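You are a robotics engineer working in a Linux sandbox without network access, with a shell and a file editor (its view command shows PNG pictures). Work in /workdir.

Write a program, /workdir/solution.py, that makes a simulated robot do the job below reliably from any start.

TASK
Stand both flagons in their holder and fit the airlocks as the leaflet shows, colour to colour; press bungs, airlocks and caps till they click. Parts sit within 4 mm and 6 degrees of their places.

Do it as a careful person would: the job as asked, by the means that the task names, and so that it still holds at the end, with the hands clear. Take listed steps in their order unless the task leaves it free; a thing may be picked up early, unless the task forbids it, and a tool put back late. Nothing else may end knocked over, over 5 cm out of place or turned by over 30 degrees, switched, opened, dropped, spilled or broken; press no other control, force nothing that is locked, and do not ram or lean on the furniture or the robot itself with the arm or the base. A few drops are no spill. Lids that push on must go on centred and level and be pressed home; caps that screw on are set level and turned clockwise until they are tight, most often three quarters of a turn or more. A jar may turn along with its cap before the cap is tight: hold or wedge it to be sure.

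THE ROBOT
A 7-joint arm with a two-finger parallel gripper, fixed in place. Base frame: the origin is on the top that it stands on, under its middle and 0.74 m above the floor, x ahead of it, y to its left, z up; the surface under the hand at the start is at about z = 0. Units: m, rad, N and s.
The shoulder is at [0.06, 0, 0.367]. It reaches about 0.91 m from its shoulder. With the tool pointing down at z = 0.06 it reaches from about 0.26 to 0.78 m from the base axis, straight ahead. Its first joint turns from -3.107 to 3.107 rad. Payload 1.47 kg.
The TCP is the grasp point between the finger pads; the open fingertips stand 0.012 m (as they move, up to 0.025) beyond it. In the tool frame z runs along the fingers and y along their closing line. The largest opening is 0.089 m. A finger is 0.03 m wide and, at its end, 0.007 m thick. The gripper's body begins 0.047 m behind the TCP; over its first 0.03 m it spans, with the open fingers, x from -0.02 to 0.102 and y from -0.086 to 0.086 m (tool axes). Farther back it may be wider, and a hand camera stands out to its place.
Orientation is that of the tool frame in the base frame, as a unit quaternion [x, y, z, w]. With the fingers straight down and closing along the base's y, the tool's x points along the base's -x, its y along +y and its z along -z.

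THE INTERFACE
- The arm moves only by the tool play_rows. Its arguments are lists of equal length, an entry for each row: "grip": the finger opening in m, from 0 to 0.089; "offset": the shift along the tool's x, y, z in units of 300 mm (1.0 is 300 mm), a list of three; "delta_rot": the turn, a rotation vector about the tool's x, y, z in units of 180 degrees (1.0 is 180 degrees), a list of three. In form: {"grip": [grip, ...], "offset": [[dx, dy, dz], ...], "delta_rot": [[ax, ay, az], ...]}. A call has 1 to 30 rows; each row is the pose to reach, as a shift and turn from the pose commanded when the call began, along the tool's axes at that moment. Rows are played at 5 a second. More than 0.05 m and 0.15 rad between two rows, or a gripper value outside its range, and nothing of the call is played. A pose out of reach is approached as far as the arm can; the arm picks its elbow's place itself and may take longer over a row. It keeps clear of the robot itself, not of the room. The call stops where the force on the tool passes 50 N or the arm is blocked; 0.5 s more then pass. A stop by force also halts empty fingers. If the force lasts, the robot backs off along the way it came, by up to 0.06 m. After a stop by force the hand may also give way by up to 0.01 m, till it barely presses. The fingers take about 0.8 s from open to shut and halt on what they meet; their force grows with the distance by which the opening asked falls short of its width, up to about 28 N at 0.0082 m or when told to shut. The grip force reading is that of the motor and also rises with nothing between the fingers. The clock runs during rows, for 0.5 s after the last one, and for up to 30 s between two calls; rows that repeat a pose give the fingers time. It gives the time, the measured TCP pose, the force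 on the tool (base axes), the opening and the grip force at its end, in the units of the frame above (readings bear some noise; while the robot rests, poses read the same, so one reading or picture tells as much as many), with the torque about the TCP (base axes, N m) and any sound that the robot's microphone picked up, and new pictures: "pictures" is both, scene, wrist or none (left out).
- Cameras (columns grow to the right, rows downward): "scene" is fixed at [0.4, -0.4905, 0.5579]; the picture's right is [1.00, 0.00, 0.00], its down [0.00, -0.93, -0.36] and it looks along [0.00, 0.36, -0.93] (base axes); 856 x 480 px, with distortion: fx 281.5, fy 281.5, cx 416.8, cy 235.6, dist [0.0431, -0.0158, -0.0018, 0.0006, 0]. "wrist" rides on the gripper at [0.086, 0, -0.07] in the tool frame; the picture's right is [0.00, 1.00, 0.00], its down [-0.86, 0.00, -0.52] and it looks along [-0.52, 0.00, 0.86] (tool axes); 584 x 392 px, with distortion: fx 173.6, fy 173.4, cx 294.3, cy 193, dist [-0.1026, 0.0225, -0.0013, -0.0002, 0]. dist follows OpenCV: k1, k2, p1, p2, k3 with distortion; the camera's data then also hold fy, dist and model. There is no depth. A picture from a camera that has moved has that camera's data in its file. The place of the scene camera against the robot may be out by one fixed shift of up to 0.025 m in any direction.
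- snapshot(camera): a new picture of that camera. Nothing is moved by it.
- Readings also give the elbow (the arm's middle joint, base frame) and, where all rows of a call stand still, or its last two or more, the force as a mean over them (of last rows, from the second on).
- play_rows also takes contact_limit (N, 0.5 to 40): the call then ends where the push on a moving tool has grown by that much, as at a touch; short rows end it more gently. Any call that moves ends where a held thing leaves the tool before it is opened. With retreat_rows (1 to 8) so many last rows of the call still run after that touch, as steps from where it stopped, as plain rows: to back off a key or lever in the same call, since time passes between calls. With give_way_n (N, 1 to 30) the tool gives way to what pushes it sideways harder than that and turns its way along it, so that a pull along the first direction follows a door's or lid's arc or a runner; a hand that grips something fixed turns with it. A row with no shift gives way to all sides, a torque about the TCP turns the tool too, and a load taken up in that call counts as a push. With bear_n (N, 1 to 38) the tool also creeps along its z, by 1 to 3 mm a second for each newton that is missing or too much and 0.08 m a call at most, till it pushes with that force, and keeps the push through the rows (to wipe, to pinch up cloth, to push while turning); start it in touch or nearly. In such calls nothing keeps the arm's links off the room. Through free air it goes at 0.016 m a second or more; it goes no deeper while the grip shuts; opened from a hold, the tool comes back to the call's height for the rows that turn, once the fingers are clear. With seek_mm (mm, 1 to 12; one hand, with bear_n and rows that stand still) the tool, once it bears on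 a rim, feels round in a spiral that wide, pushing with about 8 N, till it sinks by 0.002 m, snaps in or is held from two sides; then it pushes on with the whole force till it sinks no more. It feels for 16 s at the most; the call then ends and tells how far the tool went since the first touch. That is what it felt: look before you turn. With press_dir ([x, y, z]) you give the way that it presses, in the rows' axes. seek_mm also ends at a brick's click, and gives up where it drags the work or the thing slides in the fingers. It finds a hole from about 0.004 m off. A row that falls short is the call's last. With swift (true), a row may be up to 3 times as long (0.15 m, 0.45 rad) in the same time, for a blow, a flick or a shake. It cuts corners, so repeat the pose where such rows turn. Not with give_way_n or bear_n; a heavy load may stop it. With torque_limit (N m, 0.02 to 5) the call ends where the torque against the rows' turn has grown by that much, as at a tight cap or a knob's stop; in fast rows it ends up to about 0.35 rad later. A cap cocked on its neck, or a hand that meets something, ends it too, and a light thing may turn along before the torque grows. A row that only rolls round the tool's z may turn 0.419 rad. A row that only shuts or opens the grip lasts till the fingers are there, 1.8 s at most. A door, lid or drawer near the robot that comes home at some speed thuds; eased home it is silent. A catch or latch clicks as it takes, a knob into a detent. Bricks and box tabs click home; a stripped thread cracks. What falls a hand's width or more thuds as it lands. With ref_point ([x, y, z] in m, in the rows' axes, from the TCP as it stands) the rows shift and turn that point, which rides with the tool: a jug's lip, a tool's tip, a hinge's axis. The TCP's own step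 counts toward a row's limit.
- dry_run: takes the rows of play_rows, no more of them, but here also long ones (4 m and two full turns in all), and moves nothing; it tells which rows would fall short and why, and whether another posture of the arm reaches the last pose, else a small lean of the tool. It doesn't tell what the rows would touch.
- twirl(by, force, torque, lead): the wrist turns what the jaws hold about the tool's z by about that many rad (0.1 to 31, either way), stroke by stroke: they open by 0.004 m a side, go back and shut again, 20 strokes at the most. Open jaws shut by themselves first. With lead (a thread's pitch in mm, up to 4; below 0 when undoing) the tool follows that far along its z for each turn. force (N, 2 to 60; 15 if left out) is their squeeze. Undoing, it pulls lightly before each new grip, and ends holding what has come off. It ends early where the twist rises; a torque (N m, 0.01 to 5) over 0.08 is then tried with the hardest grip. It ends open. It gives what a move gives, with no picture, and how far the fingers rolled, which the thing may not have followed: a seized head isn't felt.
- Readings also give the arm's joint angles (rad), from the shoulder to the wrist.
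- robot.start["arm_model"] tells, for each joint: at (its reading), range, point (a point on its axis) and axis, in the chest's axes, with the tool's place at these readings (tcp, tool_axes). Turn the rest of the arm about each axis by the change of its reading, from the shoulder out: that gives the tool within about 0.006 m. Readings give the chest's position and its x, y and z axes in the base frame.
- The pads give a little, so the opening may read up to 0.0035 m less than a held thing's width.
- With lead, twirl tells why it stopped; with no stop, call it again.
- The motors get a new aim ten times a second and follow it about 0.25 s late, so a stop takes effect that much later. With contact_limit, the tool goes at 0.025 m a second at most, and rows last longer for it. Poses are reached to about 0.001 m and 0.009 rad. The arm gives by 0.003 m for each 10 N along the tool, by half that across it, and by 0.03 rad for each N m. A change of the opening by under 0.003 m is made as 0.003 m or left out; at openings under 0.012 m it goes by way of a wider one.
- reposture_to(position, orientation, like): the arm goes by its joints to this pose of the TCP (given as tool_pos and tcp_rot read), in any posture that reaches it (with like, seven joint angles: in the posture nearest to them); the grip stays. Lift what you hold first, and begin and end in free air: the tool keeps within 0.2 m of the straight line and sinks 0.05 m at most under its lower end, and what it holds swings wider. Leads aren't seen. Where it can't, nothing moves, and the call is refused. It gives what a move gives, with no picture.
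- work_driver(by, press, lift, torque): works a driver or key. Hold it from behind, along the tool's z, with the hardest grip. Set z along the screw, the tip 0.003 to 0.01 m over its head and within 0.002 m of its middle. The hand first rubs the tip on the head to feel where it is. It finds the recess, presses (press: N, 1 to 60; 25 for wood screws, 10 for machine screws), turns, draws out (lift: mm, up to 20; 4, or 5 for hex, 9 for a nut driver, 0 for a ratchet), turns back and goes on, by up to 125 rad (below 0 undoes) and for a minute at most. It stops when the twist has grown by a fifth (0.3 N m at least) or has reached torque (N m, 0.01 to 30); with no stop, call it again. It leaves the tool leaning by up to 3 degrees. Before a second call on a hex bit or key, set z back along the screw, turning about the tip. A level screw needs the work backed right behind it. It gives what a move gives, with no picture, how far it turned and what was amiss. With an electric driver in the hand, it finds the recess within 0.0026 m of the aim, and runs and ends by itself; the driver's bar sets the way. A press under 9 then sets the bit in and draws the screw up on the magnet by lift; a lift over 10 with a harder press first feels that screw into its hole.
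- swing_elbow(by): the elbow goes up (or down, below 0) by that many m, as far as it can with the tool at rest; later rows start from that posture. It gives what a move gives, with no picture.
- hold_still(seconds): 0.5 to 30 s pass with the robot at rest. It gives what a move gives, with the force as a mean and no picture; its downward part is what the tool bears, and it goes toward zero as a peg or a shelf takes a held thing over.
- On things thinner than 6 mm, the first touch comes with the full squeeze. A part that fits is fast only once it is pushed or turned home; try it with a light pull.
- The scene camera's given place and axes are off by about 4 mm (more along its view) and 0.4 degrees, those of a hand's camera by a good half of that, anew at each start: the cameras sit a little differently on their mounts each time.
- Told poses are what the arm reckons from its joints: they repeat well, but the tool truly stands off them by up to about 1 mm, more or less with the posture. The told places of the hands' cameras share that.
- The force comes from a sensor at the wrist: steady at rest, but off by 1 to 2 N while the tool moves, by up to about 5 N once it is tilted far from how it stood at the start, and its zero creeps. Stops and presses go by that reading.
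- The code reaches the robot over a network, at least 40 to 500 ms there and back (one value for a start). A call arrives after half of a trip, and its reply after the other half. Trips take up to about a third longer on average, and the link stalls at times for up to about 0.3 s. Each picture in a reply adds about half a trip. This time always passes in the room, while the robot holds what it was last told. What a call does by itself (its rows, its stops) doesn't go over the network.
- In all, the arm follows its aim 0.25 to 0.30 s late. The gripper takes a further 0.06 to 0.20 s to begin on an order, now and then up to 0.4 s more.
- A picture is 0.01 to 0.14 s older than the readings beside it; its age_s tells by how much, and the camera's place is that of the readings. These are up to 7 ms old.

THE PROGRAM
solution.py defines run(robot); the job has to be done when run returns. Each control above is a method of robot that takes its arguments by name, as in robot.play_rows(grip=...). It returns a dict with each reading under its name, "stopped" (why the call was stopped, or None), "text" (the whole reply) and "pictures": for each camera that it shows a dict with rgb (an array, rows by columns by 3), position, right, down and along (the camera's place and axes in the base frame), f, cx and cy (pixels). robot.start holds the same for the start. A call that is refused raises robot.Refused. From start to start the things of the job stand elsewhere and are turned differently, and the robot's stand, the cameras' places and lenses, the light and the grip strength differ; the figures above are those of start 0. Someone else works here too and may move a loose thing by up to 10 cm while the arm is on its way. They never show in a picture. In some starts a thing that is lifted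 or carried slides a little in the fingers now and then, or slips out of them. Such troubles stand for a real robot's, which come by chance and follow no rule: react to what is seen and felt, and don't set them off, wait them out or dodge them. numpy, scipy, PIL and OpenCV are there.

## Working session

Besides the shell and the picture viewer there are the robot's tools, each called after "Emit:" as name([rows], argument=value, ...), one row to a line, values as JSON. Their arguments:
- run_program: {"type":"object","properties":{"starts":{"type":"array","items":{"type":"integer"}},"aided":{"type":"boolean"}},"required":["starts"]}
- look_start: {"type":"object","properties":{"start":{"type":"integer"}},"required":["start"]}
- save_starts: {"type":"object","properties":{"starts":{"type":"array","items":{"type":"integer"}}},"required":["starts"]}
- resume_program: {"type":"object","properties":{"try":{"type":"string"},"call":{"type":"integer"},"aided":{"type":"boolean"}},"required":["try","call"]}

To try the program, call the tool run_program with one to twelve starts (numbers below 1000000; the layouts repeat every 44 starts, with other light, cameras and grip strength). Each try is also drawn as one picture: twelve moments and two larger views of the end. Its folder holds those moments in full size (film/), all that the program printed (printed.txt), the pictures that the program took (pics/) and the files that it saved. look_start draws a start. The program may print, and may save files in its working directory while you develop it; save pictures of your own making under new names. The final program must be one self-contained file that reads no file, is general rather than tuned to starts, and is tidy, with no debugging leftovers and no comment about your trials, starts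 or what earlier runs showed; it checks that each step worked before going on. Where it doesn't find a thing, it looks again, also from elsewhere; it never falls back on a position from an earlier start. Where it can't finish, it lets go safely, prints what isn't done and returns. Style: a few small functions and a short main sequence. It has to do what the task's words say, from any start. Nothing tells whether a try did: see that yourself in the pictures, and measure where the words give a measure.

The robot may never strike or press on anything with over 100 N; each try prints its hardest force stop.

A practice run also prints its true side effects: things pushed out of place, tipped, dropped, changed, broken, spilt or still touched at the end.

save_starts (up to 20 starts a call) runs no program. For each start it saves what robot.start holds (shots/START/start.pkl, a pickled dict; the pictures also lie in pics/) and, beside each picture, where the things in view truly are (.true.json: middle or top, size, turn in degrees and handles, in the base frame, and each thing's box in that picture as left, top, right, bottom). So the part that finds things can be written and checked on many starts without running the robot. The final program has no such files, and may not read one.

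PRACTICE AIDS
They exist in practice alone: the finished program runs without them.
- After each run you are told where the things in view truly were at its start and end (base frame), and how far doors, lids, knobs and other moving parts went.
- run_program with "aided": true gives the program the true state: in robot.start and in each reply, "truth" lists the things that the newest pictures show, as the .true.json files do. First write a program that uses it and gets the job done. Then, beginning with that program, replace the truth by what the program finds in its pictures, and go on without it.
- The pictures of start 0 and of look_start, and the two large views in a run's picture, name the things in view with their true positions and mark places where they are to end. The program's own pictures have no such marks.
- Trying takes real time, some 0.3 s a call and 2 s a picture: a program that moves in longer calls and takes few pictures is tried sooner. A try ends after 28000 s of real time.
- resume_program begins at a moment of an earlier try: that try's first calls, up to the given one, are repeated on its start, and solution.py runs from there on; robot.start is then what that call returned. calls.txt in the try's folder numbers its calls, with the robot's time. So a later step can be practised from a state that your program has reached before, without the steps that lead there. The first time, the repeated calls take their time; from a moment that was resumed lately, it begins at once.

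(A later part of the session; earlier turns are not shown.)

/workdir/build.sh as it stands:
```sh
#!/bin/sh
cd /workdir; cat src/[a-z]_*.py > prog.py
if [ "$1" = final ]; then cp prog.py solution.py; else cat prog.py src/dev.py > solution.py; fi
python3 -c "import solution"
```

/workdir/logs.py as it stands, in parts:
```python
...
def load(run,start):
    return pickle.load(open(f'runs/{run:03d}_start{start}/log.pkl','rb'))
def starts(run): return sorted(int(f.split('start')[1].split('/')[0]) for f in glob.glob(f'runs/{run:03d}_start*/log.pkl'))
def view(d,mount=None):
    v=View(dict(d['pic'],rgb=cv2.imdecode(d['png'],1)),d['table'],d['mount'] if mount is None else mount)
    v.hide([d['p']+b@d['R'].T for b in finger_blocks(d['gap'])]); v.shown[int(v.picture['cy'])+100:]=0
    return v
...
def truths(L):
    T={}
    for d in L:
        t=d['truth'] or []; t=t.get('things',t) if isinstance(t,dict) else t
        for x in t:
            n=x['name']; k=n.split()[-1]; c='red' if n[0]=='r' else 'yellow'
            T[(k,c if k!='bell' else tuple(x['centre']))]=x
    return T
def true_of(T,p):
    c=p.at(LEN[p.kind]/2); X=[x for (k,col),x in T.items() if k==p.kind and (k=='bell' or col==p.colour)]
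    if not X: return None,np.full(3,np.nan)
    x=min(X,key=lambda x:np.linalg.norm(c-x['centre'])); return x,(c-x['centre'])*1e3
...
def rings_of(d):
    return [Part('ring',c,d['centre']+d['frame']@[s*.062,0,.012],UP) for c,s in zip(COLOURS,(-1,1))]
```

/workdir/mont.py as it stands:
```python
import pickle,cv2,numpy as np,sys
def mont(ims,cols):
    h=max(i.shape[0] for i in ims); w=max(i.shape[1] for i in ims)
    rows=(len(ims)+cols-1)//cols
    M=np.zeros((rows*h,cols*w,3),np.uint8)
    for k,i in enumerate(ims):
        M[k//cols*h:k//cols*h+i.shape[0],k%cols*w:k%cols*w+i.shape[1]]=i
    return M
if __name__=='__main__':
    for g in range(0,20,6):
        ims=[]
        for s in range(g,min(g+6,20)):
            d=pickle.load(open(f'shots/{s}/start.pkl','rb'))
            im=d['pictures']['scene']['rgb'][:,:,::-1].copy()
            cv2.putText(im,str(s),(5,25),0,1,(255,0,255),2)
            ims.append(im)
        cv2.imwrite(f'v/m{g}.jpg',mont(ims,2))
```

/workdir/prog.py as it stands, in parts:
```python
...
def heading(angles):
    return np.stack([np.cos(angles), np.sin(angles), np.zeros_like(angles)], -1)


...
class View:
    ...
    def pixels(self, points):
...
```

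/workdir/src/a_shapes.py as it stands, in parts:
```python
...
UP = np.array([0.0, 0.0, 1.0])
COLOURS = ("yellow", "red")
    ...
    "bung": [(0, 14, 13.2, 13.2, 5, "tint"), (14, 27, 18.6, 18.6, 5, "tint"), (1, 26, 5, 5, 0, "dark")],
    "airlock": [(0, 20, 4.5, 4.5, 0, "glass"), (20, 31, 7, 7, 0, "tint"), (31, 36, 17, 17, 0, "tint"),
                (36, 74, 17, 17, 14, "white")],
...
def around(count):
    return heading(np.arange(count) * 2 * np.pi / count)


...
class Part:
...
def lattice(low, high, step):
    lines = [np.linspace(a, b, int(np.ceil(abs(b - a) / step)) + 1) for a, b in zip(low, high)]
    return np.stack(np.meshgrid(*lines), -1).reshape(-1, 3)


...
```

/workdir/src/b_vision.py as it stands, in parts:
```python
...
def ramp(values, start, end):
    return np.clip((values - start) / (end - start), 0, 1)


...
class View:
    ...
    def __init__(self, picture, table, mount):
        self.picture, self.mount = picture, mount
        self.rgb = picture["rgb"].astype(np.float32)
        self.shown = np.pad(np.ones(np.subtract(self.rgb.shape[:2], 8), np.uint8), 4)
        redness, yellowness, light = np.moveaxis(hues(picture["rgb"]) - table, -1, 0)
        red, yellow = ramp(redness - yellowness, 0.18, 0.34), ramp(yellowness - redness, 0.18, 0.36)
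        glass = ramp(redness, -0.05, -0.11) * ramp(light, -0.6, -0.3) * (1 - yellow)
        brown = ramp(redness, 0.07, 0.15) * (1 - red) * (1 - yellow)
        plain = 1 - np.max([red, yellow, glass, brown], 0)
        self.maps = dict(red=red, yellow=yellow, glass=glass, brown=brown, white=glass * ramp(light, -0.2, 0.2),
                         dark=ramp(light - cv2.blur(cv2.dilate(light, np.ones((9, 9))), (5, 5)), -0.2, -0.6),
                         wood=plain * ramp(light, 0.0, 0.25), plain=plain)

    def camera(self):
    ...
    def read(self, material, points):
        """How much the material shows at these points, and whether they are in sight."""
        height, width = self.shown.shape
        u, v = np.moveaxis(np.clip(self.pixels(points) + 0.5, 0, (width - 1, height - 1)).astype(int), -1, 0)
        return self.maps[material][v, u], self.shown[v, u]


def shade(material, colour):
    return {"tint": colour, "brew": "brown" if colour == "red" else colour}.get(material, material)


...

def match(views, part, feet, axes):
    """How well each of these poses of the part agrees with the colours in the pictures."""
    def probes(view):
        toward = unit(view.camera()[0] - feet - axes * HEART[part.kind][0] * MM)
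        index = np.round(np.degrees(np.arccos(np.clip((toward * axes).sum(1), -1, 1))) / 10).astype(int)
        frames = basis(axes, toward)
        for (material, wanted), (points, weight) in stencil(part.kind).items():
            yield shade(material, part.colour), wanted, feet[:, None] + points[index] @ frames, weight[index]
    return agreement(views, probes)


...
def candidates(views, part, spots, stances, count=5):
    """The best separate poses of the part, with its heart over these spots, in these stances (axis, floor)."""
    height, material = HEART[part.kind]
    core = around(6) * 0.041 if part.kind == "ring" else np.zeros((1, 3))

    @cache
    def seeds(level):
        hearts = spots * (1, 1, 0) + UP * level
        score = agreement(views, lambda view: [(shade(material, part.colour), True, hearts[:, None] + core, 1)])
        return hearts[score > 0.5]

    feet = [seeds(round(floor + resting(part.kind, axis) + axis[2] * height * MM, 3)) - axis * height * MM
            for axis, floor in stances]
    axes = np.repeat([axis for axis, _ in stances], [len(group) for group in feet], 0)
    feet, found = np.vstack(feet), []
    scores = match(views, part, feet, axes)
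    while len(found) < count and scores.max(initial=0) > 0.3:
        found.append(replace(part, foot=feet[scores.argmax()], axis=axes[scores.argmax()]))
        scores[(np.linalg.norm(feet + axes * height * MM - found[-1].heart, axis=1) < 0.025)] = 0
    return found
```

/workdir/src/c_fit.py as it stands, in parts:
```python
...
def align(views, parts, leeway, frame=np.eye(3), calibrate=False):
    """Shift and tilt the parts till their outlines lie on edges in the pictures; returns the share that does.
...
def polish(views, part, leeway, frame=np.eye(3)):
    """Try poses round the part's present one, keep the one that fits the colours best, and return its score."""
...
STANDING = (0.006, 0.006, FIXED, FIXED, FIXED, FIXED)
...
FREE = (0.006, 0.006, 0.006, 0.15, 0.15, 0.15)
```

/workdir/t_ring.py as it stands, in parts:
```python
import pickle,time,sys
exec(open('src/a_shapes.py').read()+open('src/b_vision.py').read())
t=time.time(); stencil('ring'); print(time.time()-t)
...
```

View /workdir/v/a.jpg

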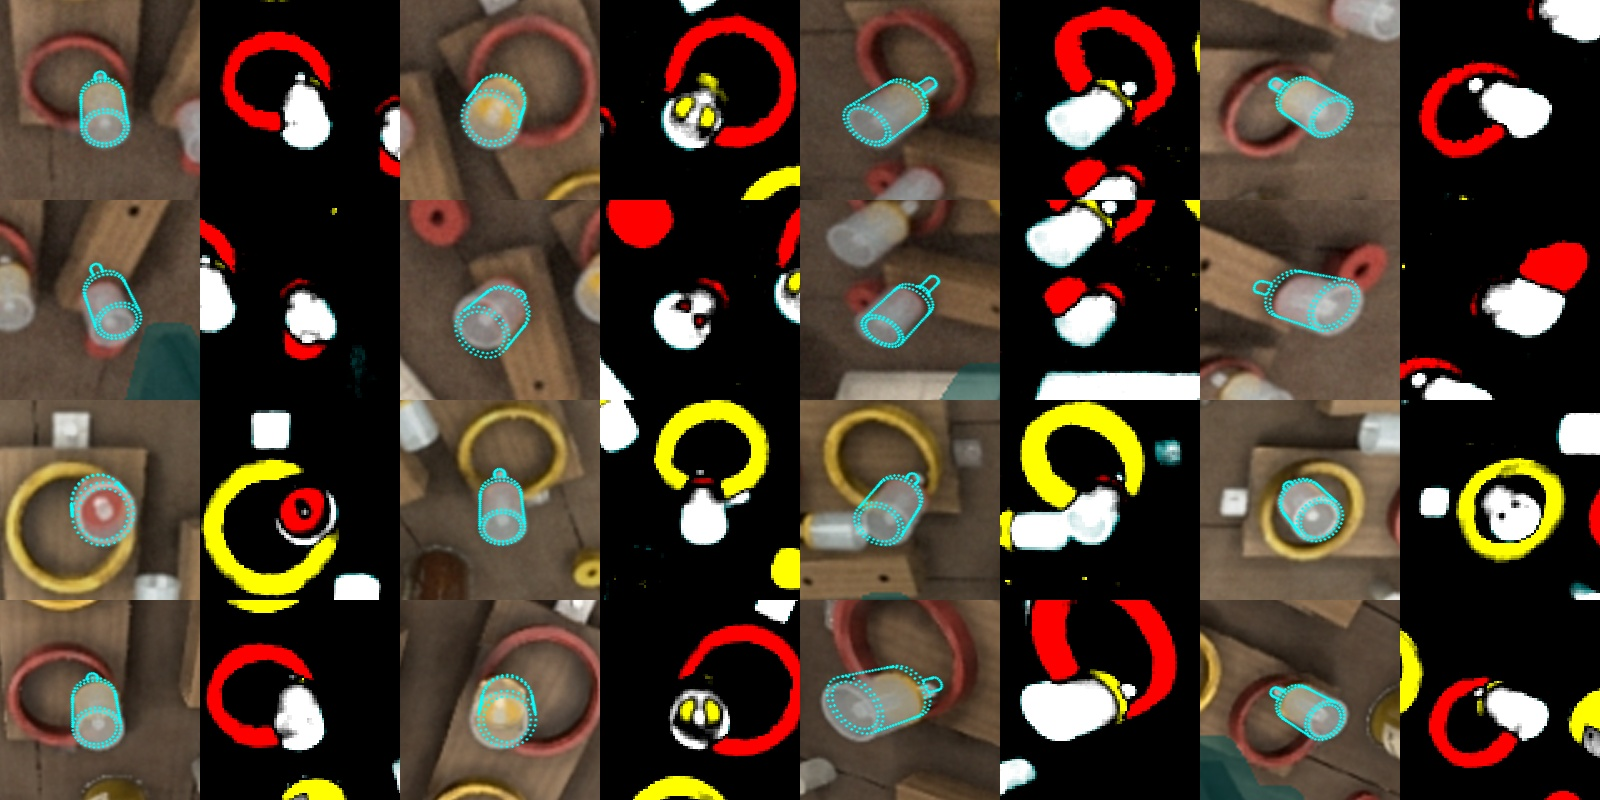

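```bash
cd /workdir && python3 - <<'EOF'
import re
a=open('src/a_shapes.py').read()
a=a.replace('''"airlock": [(0, 20, 4.5, 4.5, 0, "glass"), (20, 31, 7, 7, 0, "tint"), (31, 36, 17, 17, 0, "tint"),''','''"airlock": [(0, 20, 4.5, 4.5, 0, "white"), (20, 31, 7, 7, 0, "tinge"), (31, 36, 17, 17, 0, "tinge"),''')
open('src/a_shapes.py','w').write(a)
b=open('src/b_vision.py').read()
b=b.replace('''        red, yellow = ramp(redness - yellowness, 0.18, 0.34), ramp(yellowness - redness, 0.18, 0.36)
''','''        warmth, not_green = redness - yellowness, ramp(redness, -0.35, -0.2)
        red, yellow = ramp(warmth, 0.18, 0.34), ramp(warmth, -0.18, -0.36) * not_green
''')
b=b.replace('''glass = ramp(redness, -0.05, -0.11) * ramp(light, -0.6, -0.3) * (1 - yellow)''','''glass = ramp(redness, -0.05, -0.11) * ramp(light, -0.6, -0.3) * ramp(warmth, -0.36, -0.18)''')
b=b.replace('''wood=plain * ramp(light, 0.0, 0.25), plain=plain)
''','''wood=plain * ramp(light, 0.0, 0.25), plain=plain,
                         reddish=ramp(warmth, 0.07, 0.22), yellowish=ramp(warmth, -0.1, -0.25) * not_green)
''')
b=b.replace('''    return {"tint": colour, "brew": "brown" if colour == "red" else colour}.get(material, material)''','''    shades = {"tint": ("yellow", "red"), "tinge": ("yellowish", "reddish"), "brew": ("yellow", "brown")}
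    return shades[material][COLOURS.index(colour)] if material in shades else material''')
b=b.replace('''def match(views, part, feet, axes):''','''def match(views, part, feet, axes, every=1):''')
b=b.replace('''            yield shade(material, part.colour), wanted, feet[:, None] + points[index] @ frames, weight[index]''','''            yield (shade(material, part.colour), wanted, feet[:, None] + points[index, every // 2::every] @ frames,
                   weight[index])''')
b=b.replace('''    scores = match(views, part, feet, axes)
    while''','''    likely = np.argsort(-match(views, part, feet, axes, every=6))[:1000]
    feet, axes = feet[likely], axes[likely]
    scores = match(views, part, feet, axes)
    while''')
open('src/b_vision.py','w').write(b)
EOF
./build.sh; cat > t_inv.py <<'EOF'
from logs import *
import time,sys
def stances(kind):
    if kind=='airlock':
        return [(a,f) for a in around(16) for f in (0,.014,.03)]+[(UP,.013),(UP,.0),(-UP,0),(-UP,.012)]
    return [(UP,0),(UP,.012),(UP,.034)]
for s in starts(20):
    L=load(20,s); m=np.zeros(6); V=[view(d,m) for d in L]; R=rings_of(L[-1]); t=time.time()
    for r in R: polish(V,r,STANDING)
    q=align(V,R,STANDING,calibrate=True)
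    T=truths(L); c,F=L[-1]['centre'],L[-1]['frame']
    spots=c+lattice((-.52,-.3,0),(.52,.26,0),.006)@F.T
    for k in sys.argv[1:]:
        line=''
        for col in COLOURS[:1 if k=='bell' else 2]:
            t=time.time()
            C=candidates(V,Part(k,col),spots,stances(k),4)
            t1=time.time()-t
            out=[]
            for p in C:
                sc=polish(V,p,FREE if k=='airlock' else STANDING)
                out.append((sc,np.linalg.norm(true_of(T,p)[1]),p.axis[2]))
            line+=' | %.1fs '%t1+' '.join('%.2f(%.0f,%.1f)'%o for o in sorted(out)[::-1][:3])
        print(s,k,line)
EOF
python3 t_inv.py airlock
```

```text
0 airlock  | 2.6s 0.93(2,-0.0) 0.71(537,-0.2) 0.69(459,0.4) | 1.0s 0.89(1,-0.1) 0.79(7,0.5) 0.67(450,-0.2)
2 airlock  | 1.2s 0.86(3,0.1) 0.70(409,-0.1) 0.69(12,-0.1) | 1.2s 0.88(1,-0.0) 0.70(4,0.0) 0.68(11,1.0)
7 airlock  | 1.2s 0.74(1,1.0) 0.67(312,-0.0) 0.65(241,-0.1) | 1.2s 0.77(2,1.0) 0.69(163,-0.4) 0.64(173,-0.1)
9 airlock  | 1.1s 0.89(3,-0.0) 0.71(154,0.0) 0.66(131,0.0) | 1.2s 0.92(2,0.0) 0.76(3,0.2) 0.64(236,0.1)
13 airlock  | 1.1s 0.83(6,-0.2) 0.69(235,-0.2) 0.67(241,-0.2) | 1.1s 0.75(4,1.0) 0.68(289,-0.4) 0.64(278,-0.1)
15 airlock  | 1.2s 0.74(5,1.0) 0.67(208,-0.0) 0.65(223,0.0) | 1.3s 0.91(3,-0.0) 0.88(2,0.1) 0.67(450,0.0)
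22 airlock  | 1.3s 0.87(3,-0.0) 0.70(95,-0.1) 0.66(133,-0.1) | 1.3s 0.91(1,0.1) 0.75(3,0.2) 0.64(17,0.2)
23 airlock  | 1.5s 0.88(5,-0.1) 0.76(40,-0.1) 0.69(192,-0.2) | 1.6s 0.92(3,-0.0) 0.69(202,-0.2) 0.67(334,0.1)
24 airlock  | 1.5s 0.90(2,0.2) 0.70(370,-0.1) 0.67(447,-0.1) | 1.5s 0.92(2,0.1) 0.70(186,0.2) 0.70(50,0.2)
25 airlock  | 0.9s 0.91(4,-0.0) 0.87(10,0.0) 0.69(408,-0.3) | 0.9s 0.92(4,-0.0) 0.67(253,-0.2) 0.64(231,-0.1)
27 airlock  | 1.0s 0.90(3,0.1) 0.71(225,-0.1) 0.69(316,-0.1) | 1.0s 0.85(2,-0.2) 0.68(196,-0.1) 0.65(186,-0.0)
42 airlock  | 1.2s 0.91(2,-0.1) 0.72(79,-0.1) 0.69(317,-0.2) | 1.2s 0.86(2,0.1) 0.68(278,-0.3) 0.68(290,-0.2)
```

```bash
cd /workdir && sed -i 's/out.append((sc,np.linalg.norm(true_of(T,p)\[1\]),p.axis\[2\]))/e=align(V,[p],FREE if k=="airlock" else STANDING); out.append((sc,e,np.linalg.norm(true_of(T,p)[1]),p.axis[2]))/; s/%.2f(%.0f,%.1f)/%.2f,%.2f(%.0f,%.1f)/; s/spots,stances(k),4/spots,stances(k),3/' t_inv.py && time python3 t_inv.py airlock bell
```

```text
0 airlock  | 2.3s 0.93,0.69(1,0.0) 0.71,0.16(536,-0.1) 0.69,0.30(470,0.1) | 1.0s 0.89,0.69(1,0.0) 0.79,0.68(1,0.0) 0.65,0.12(437,-0.2)
0 bell  | 1.0s 0.83,0.64(2,1.0) 0.81,0.60(1,1.0) 0.78,0.30(91,1.0)
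2 airlock  | 1.3s 0.86,0.65(2,0.0) 0.70,0.16(411,-0.1) 0.68,0.15(529,-0.1) | 1.5s 0.88,0.61(1,0.0) 0.70,0.34(4,0.2) 0.68,0.16(4,1.0)
2 bell  | 0.1s 0.90,0.80(2,1.0) 0.78,0.35(12,1.0) 0.73,0.23(153,1.0)
7 airlock  | 1.3s 0.74,0.51(2,1.0) 0.67,0.19(312,-0.0) 0.64,0.13(297,-0.3) | 1.3s 0.77,0.36(2,1.0) 0.69,0.11(163,-0.3) 0.64,0.08(177,-0.1)
7 bell  | 0.1s 0.89,0.82(1,1.0) 0.78,0.53(2,1.0) 0.76,0.32(159,1.0)
9 airlock  | 1.2s 0.89,0.70(1,0.0) 0.71,0.15(155,-0.1) 0.65,0.09(154,-0.1) | 1.3s 0.92,0.67(1,0.0) 0.76,0.67(1,0.0) 0.63,0.08(260,-0.2)
9 bell  | 0.1s 0.91,0.81(2,1.0) 0.85,0.66(0,1.0) 0.77,0.29(272,1.0)
13 airlock  | 1.2s 0.83,0.67(1,0.0) 0.67,0.17(243,-0.3) 0.67,0.14(175,-0.2) | 1.2s 0.75,0.52(1,1.0) 0.68,0.11(282,-0.4) 0.64,0.10(281,-0.2)
13 bell  | 0.1s 0.86,0.66(0,1.0) 0.85,0.75(1,1.0) 0.77,0.32(380,1.0)
15 airlock  | 1.5s 0.74,0.61(2,1.0) 0.67,0.15(203,-0.1) 0.65,0.11(228,0.0) | 1.3s 0.91,0.75(2,0.0) 0.67,0.12(445,-0.1) 0.64,0.08(455,0.1)
15 bell  | 0.1s 0.87,0.85(2,1.0) 0.87,0.84(3,1.0) 0.75,0.31(65,1.0)
22 airlock  | 1.3s 0.87,0.71(1,0.0) 0.70,0.16(97,-0.1) 0.66,0.13(140,-0.2) | 1.4s 0.91,0.67(2,0.0) 0.75,0.65(2,0.0) 0.62,0.08(390,0.1)
22 bell  | 0.1s 0.92,0.87(2,1.0) 0.85,0.66(1,1.0) 0.76,0.21(161,1.0)
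23 airlock  | 1.7s 0.88,0.77(2,0.0) 0.76,0.14(40,-0.1) 0.66,0.12(232,-0.2) | 1.6s 0.92,0.78(2,0.0) 0.69,0.13(199,-0.2) 0.67,0.09(334,0.0)
23 bell  | 0.1s 0.83,0.67(2,1.0) 0.76,0.56(0,1.0) 0.74,0.28(244,1.0)
24 airlock  | 1.7s 0.90,0.73(2,0.2) 0.70,0.18(373,-0.1) 0.67,0.17(454,-0.4) | 1.7s 0.92,0.82(1,0.0) 0.70,0.24(185,0.5) 0.70,0.16(50,0.1)
24 bell  | 0.1s 0.89,0.71(2,1.0) 0.88,0.74(2,1.0) 0.76,0.27(128,1.0)
25 airlock  | 1.1s 0.91,0.62(1,0.0) 0.87,0.61(2,0.0) 0.69,0.26(416,-0.4) | 1.1s 0.92,0.81(2,0.0) 0.67,0.11(252,-0.2) 0.64,0.08(233,0.0)
25 bell  | 0.1s 0.91,0.93(2,1.0) 0.89,0.83(2,1.0) 0.75,0.21(263,1.0)
27 airlock  | 1.1s 0.90,0.76(1,0.0) 0.71,0.14(225,-0.1) 0.69,0.17(318,-0.3) | 1.0s 0.85,0.69(1,-0.3) 0.68,0.09(200,-0.3) 0.65,0.11(186,-0.2)
27 bell  | 0.1s 0.82,0.72(1,1.0) 0.79,0.65(1,1.0) 0.76,0.35(319,1.0)
42 airlock  | 1.3s 0.91,0.74(1,0.0) 0.72,0.24(73,-0.1) 0.69,0.15(315,-0.1) | 1.4s 0.86,0.70(2,0.0) 0.68,0.20(288,-0.4) 0.68,0.10(289,-0.3)
42 bell  | 0.1s 0.85,0.77(1,1.0) 0.81,0.67(1,1.0) 0.75,0.24(131,1.0)
real	2m4.747s
user	2m12.351s
sys	0m0.448s
```

```bash
cd /workdir && cat > t_leaf.py <<'EOF'
from logs import *
ims=[]
for s in (0,22):
    L=load(20,s); m=np.zeros(6); V=[view(d,m) for d in L]; R=rings_of(L[-1])
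    for r in R: polish(V,r,STANDING)
    align(V,R,STANDING,calibrate=True)
    T=truths(L); F=L[-1]['frame']
    x=[x for k,x in T.items() if k[0]=='leaflet'][0]; b=[x for k,x in T.items() if k[0]=='block'][0]
    a=heading(np.radians(x['yaw'])); a*=np.sign(a@F[:,0]); n=np.cross(UP,a); c=np.array(x['centre'])*[1,1,0]
    P=[c+a*u+n*(-.0965+.134*t)+UP*.265*t for u in (-.21,.21) for t in np.linspace(0,1,12)]+[c+a*u+n*(-.0965+.134*t)+UP*.265*t for u in np.linspace(-.21,.21,14) for t in (0,1)]
    a=heading(np.radians(b['yaw'])); n=np.cross(UP,a); c=np.array(b['centre'])*[1,1,0]
    P+=[c+a*u+n*w+UP*.034 for u in (-.065,.065) for w in (-.0225,.0225)]+[c+a*u+UP*.034 for u in (-.038,.038)]
    for v in (V[3],V[4],V[8]):
        im=v.picture['rgb'][:,:,::-1].copy()
        for u,w in v.pixels(np.array(P)): cv2.circle(im,(int(u*16),int(w*16)),24,(255,0,255),-1,cv2.LINE_AA,4)
        ims.append(im)
cv2.imwrite('v/a.jpg',mont(ims,3))
EOF
python3 t_leaf.py
```

```text
(no output)
```

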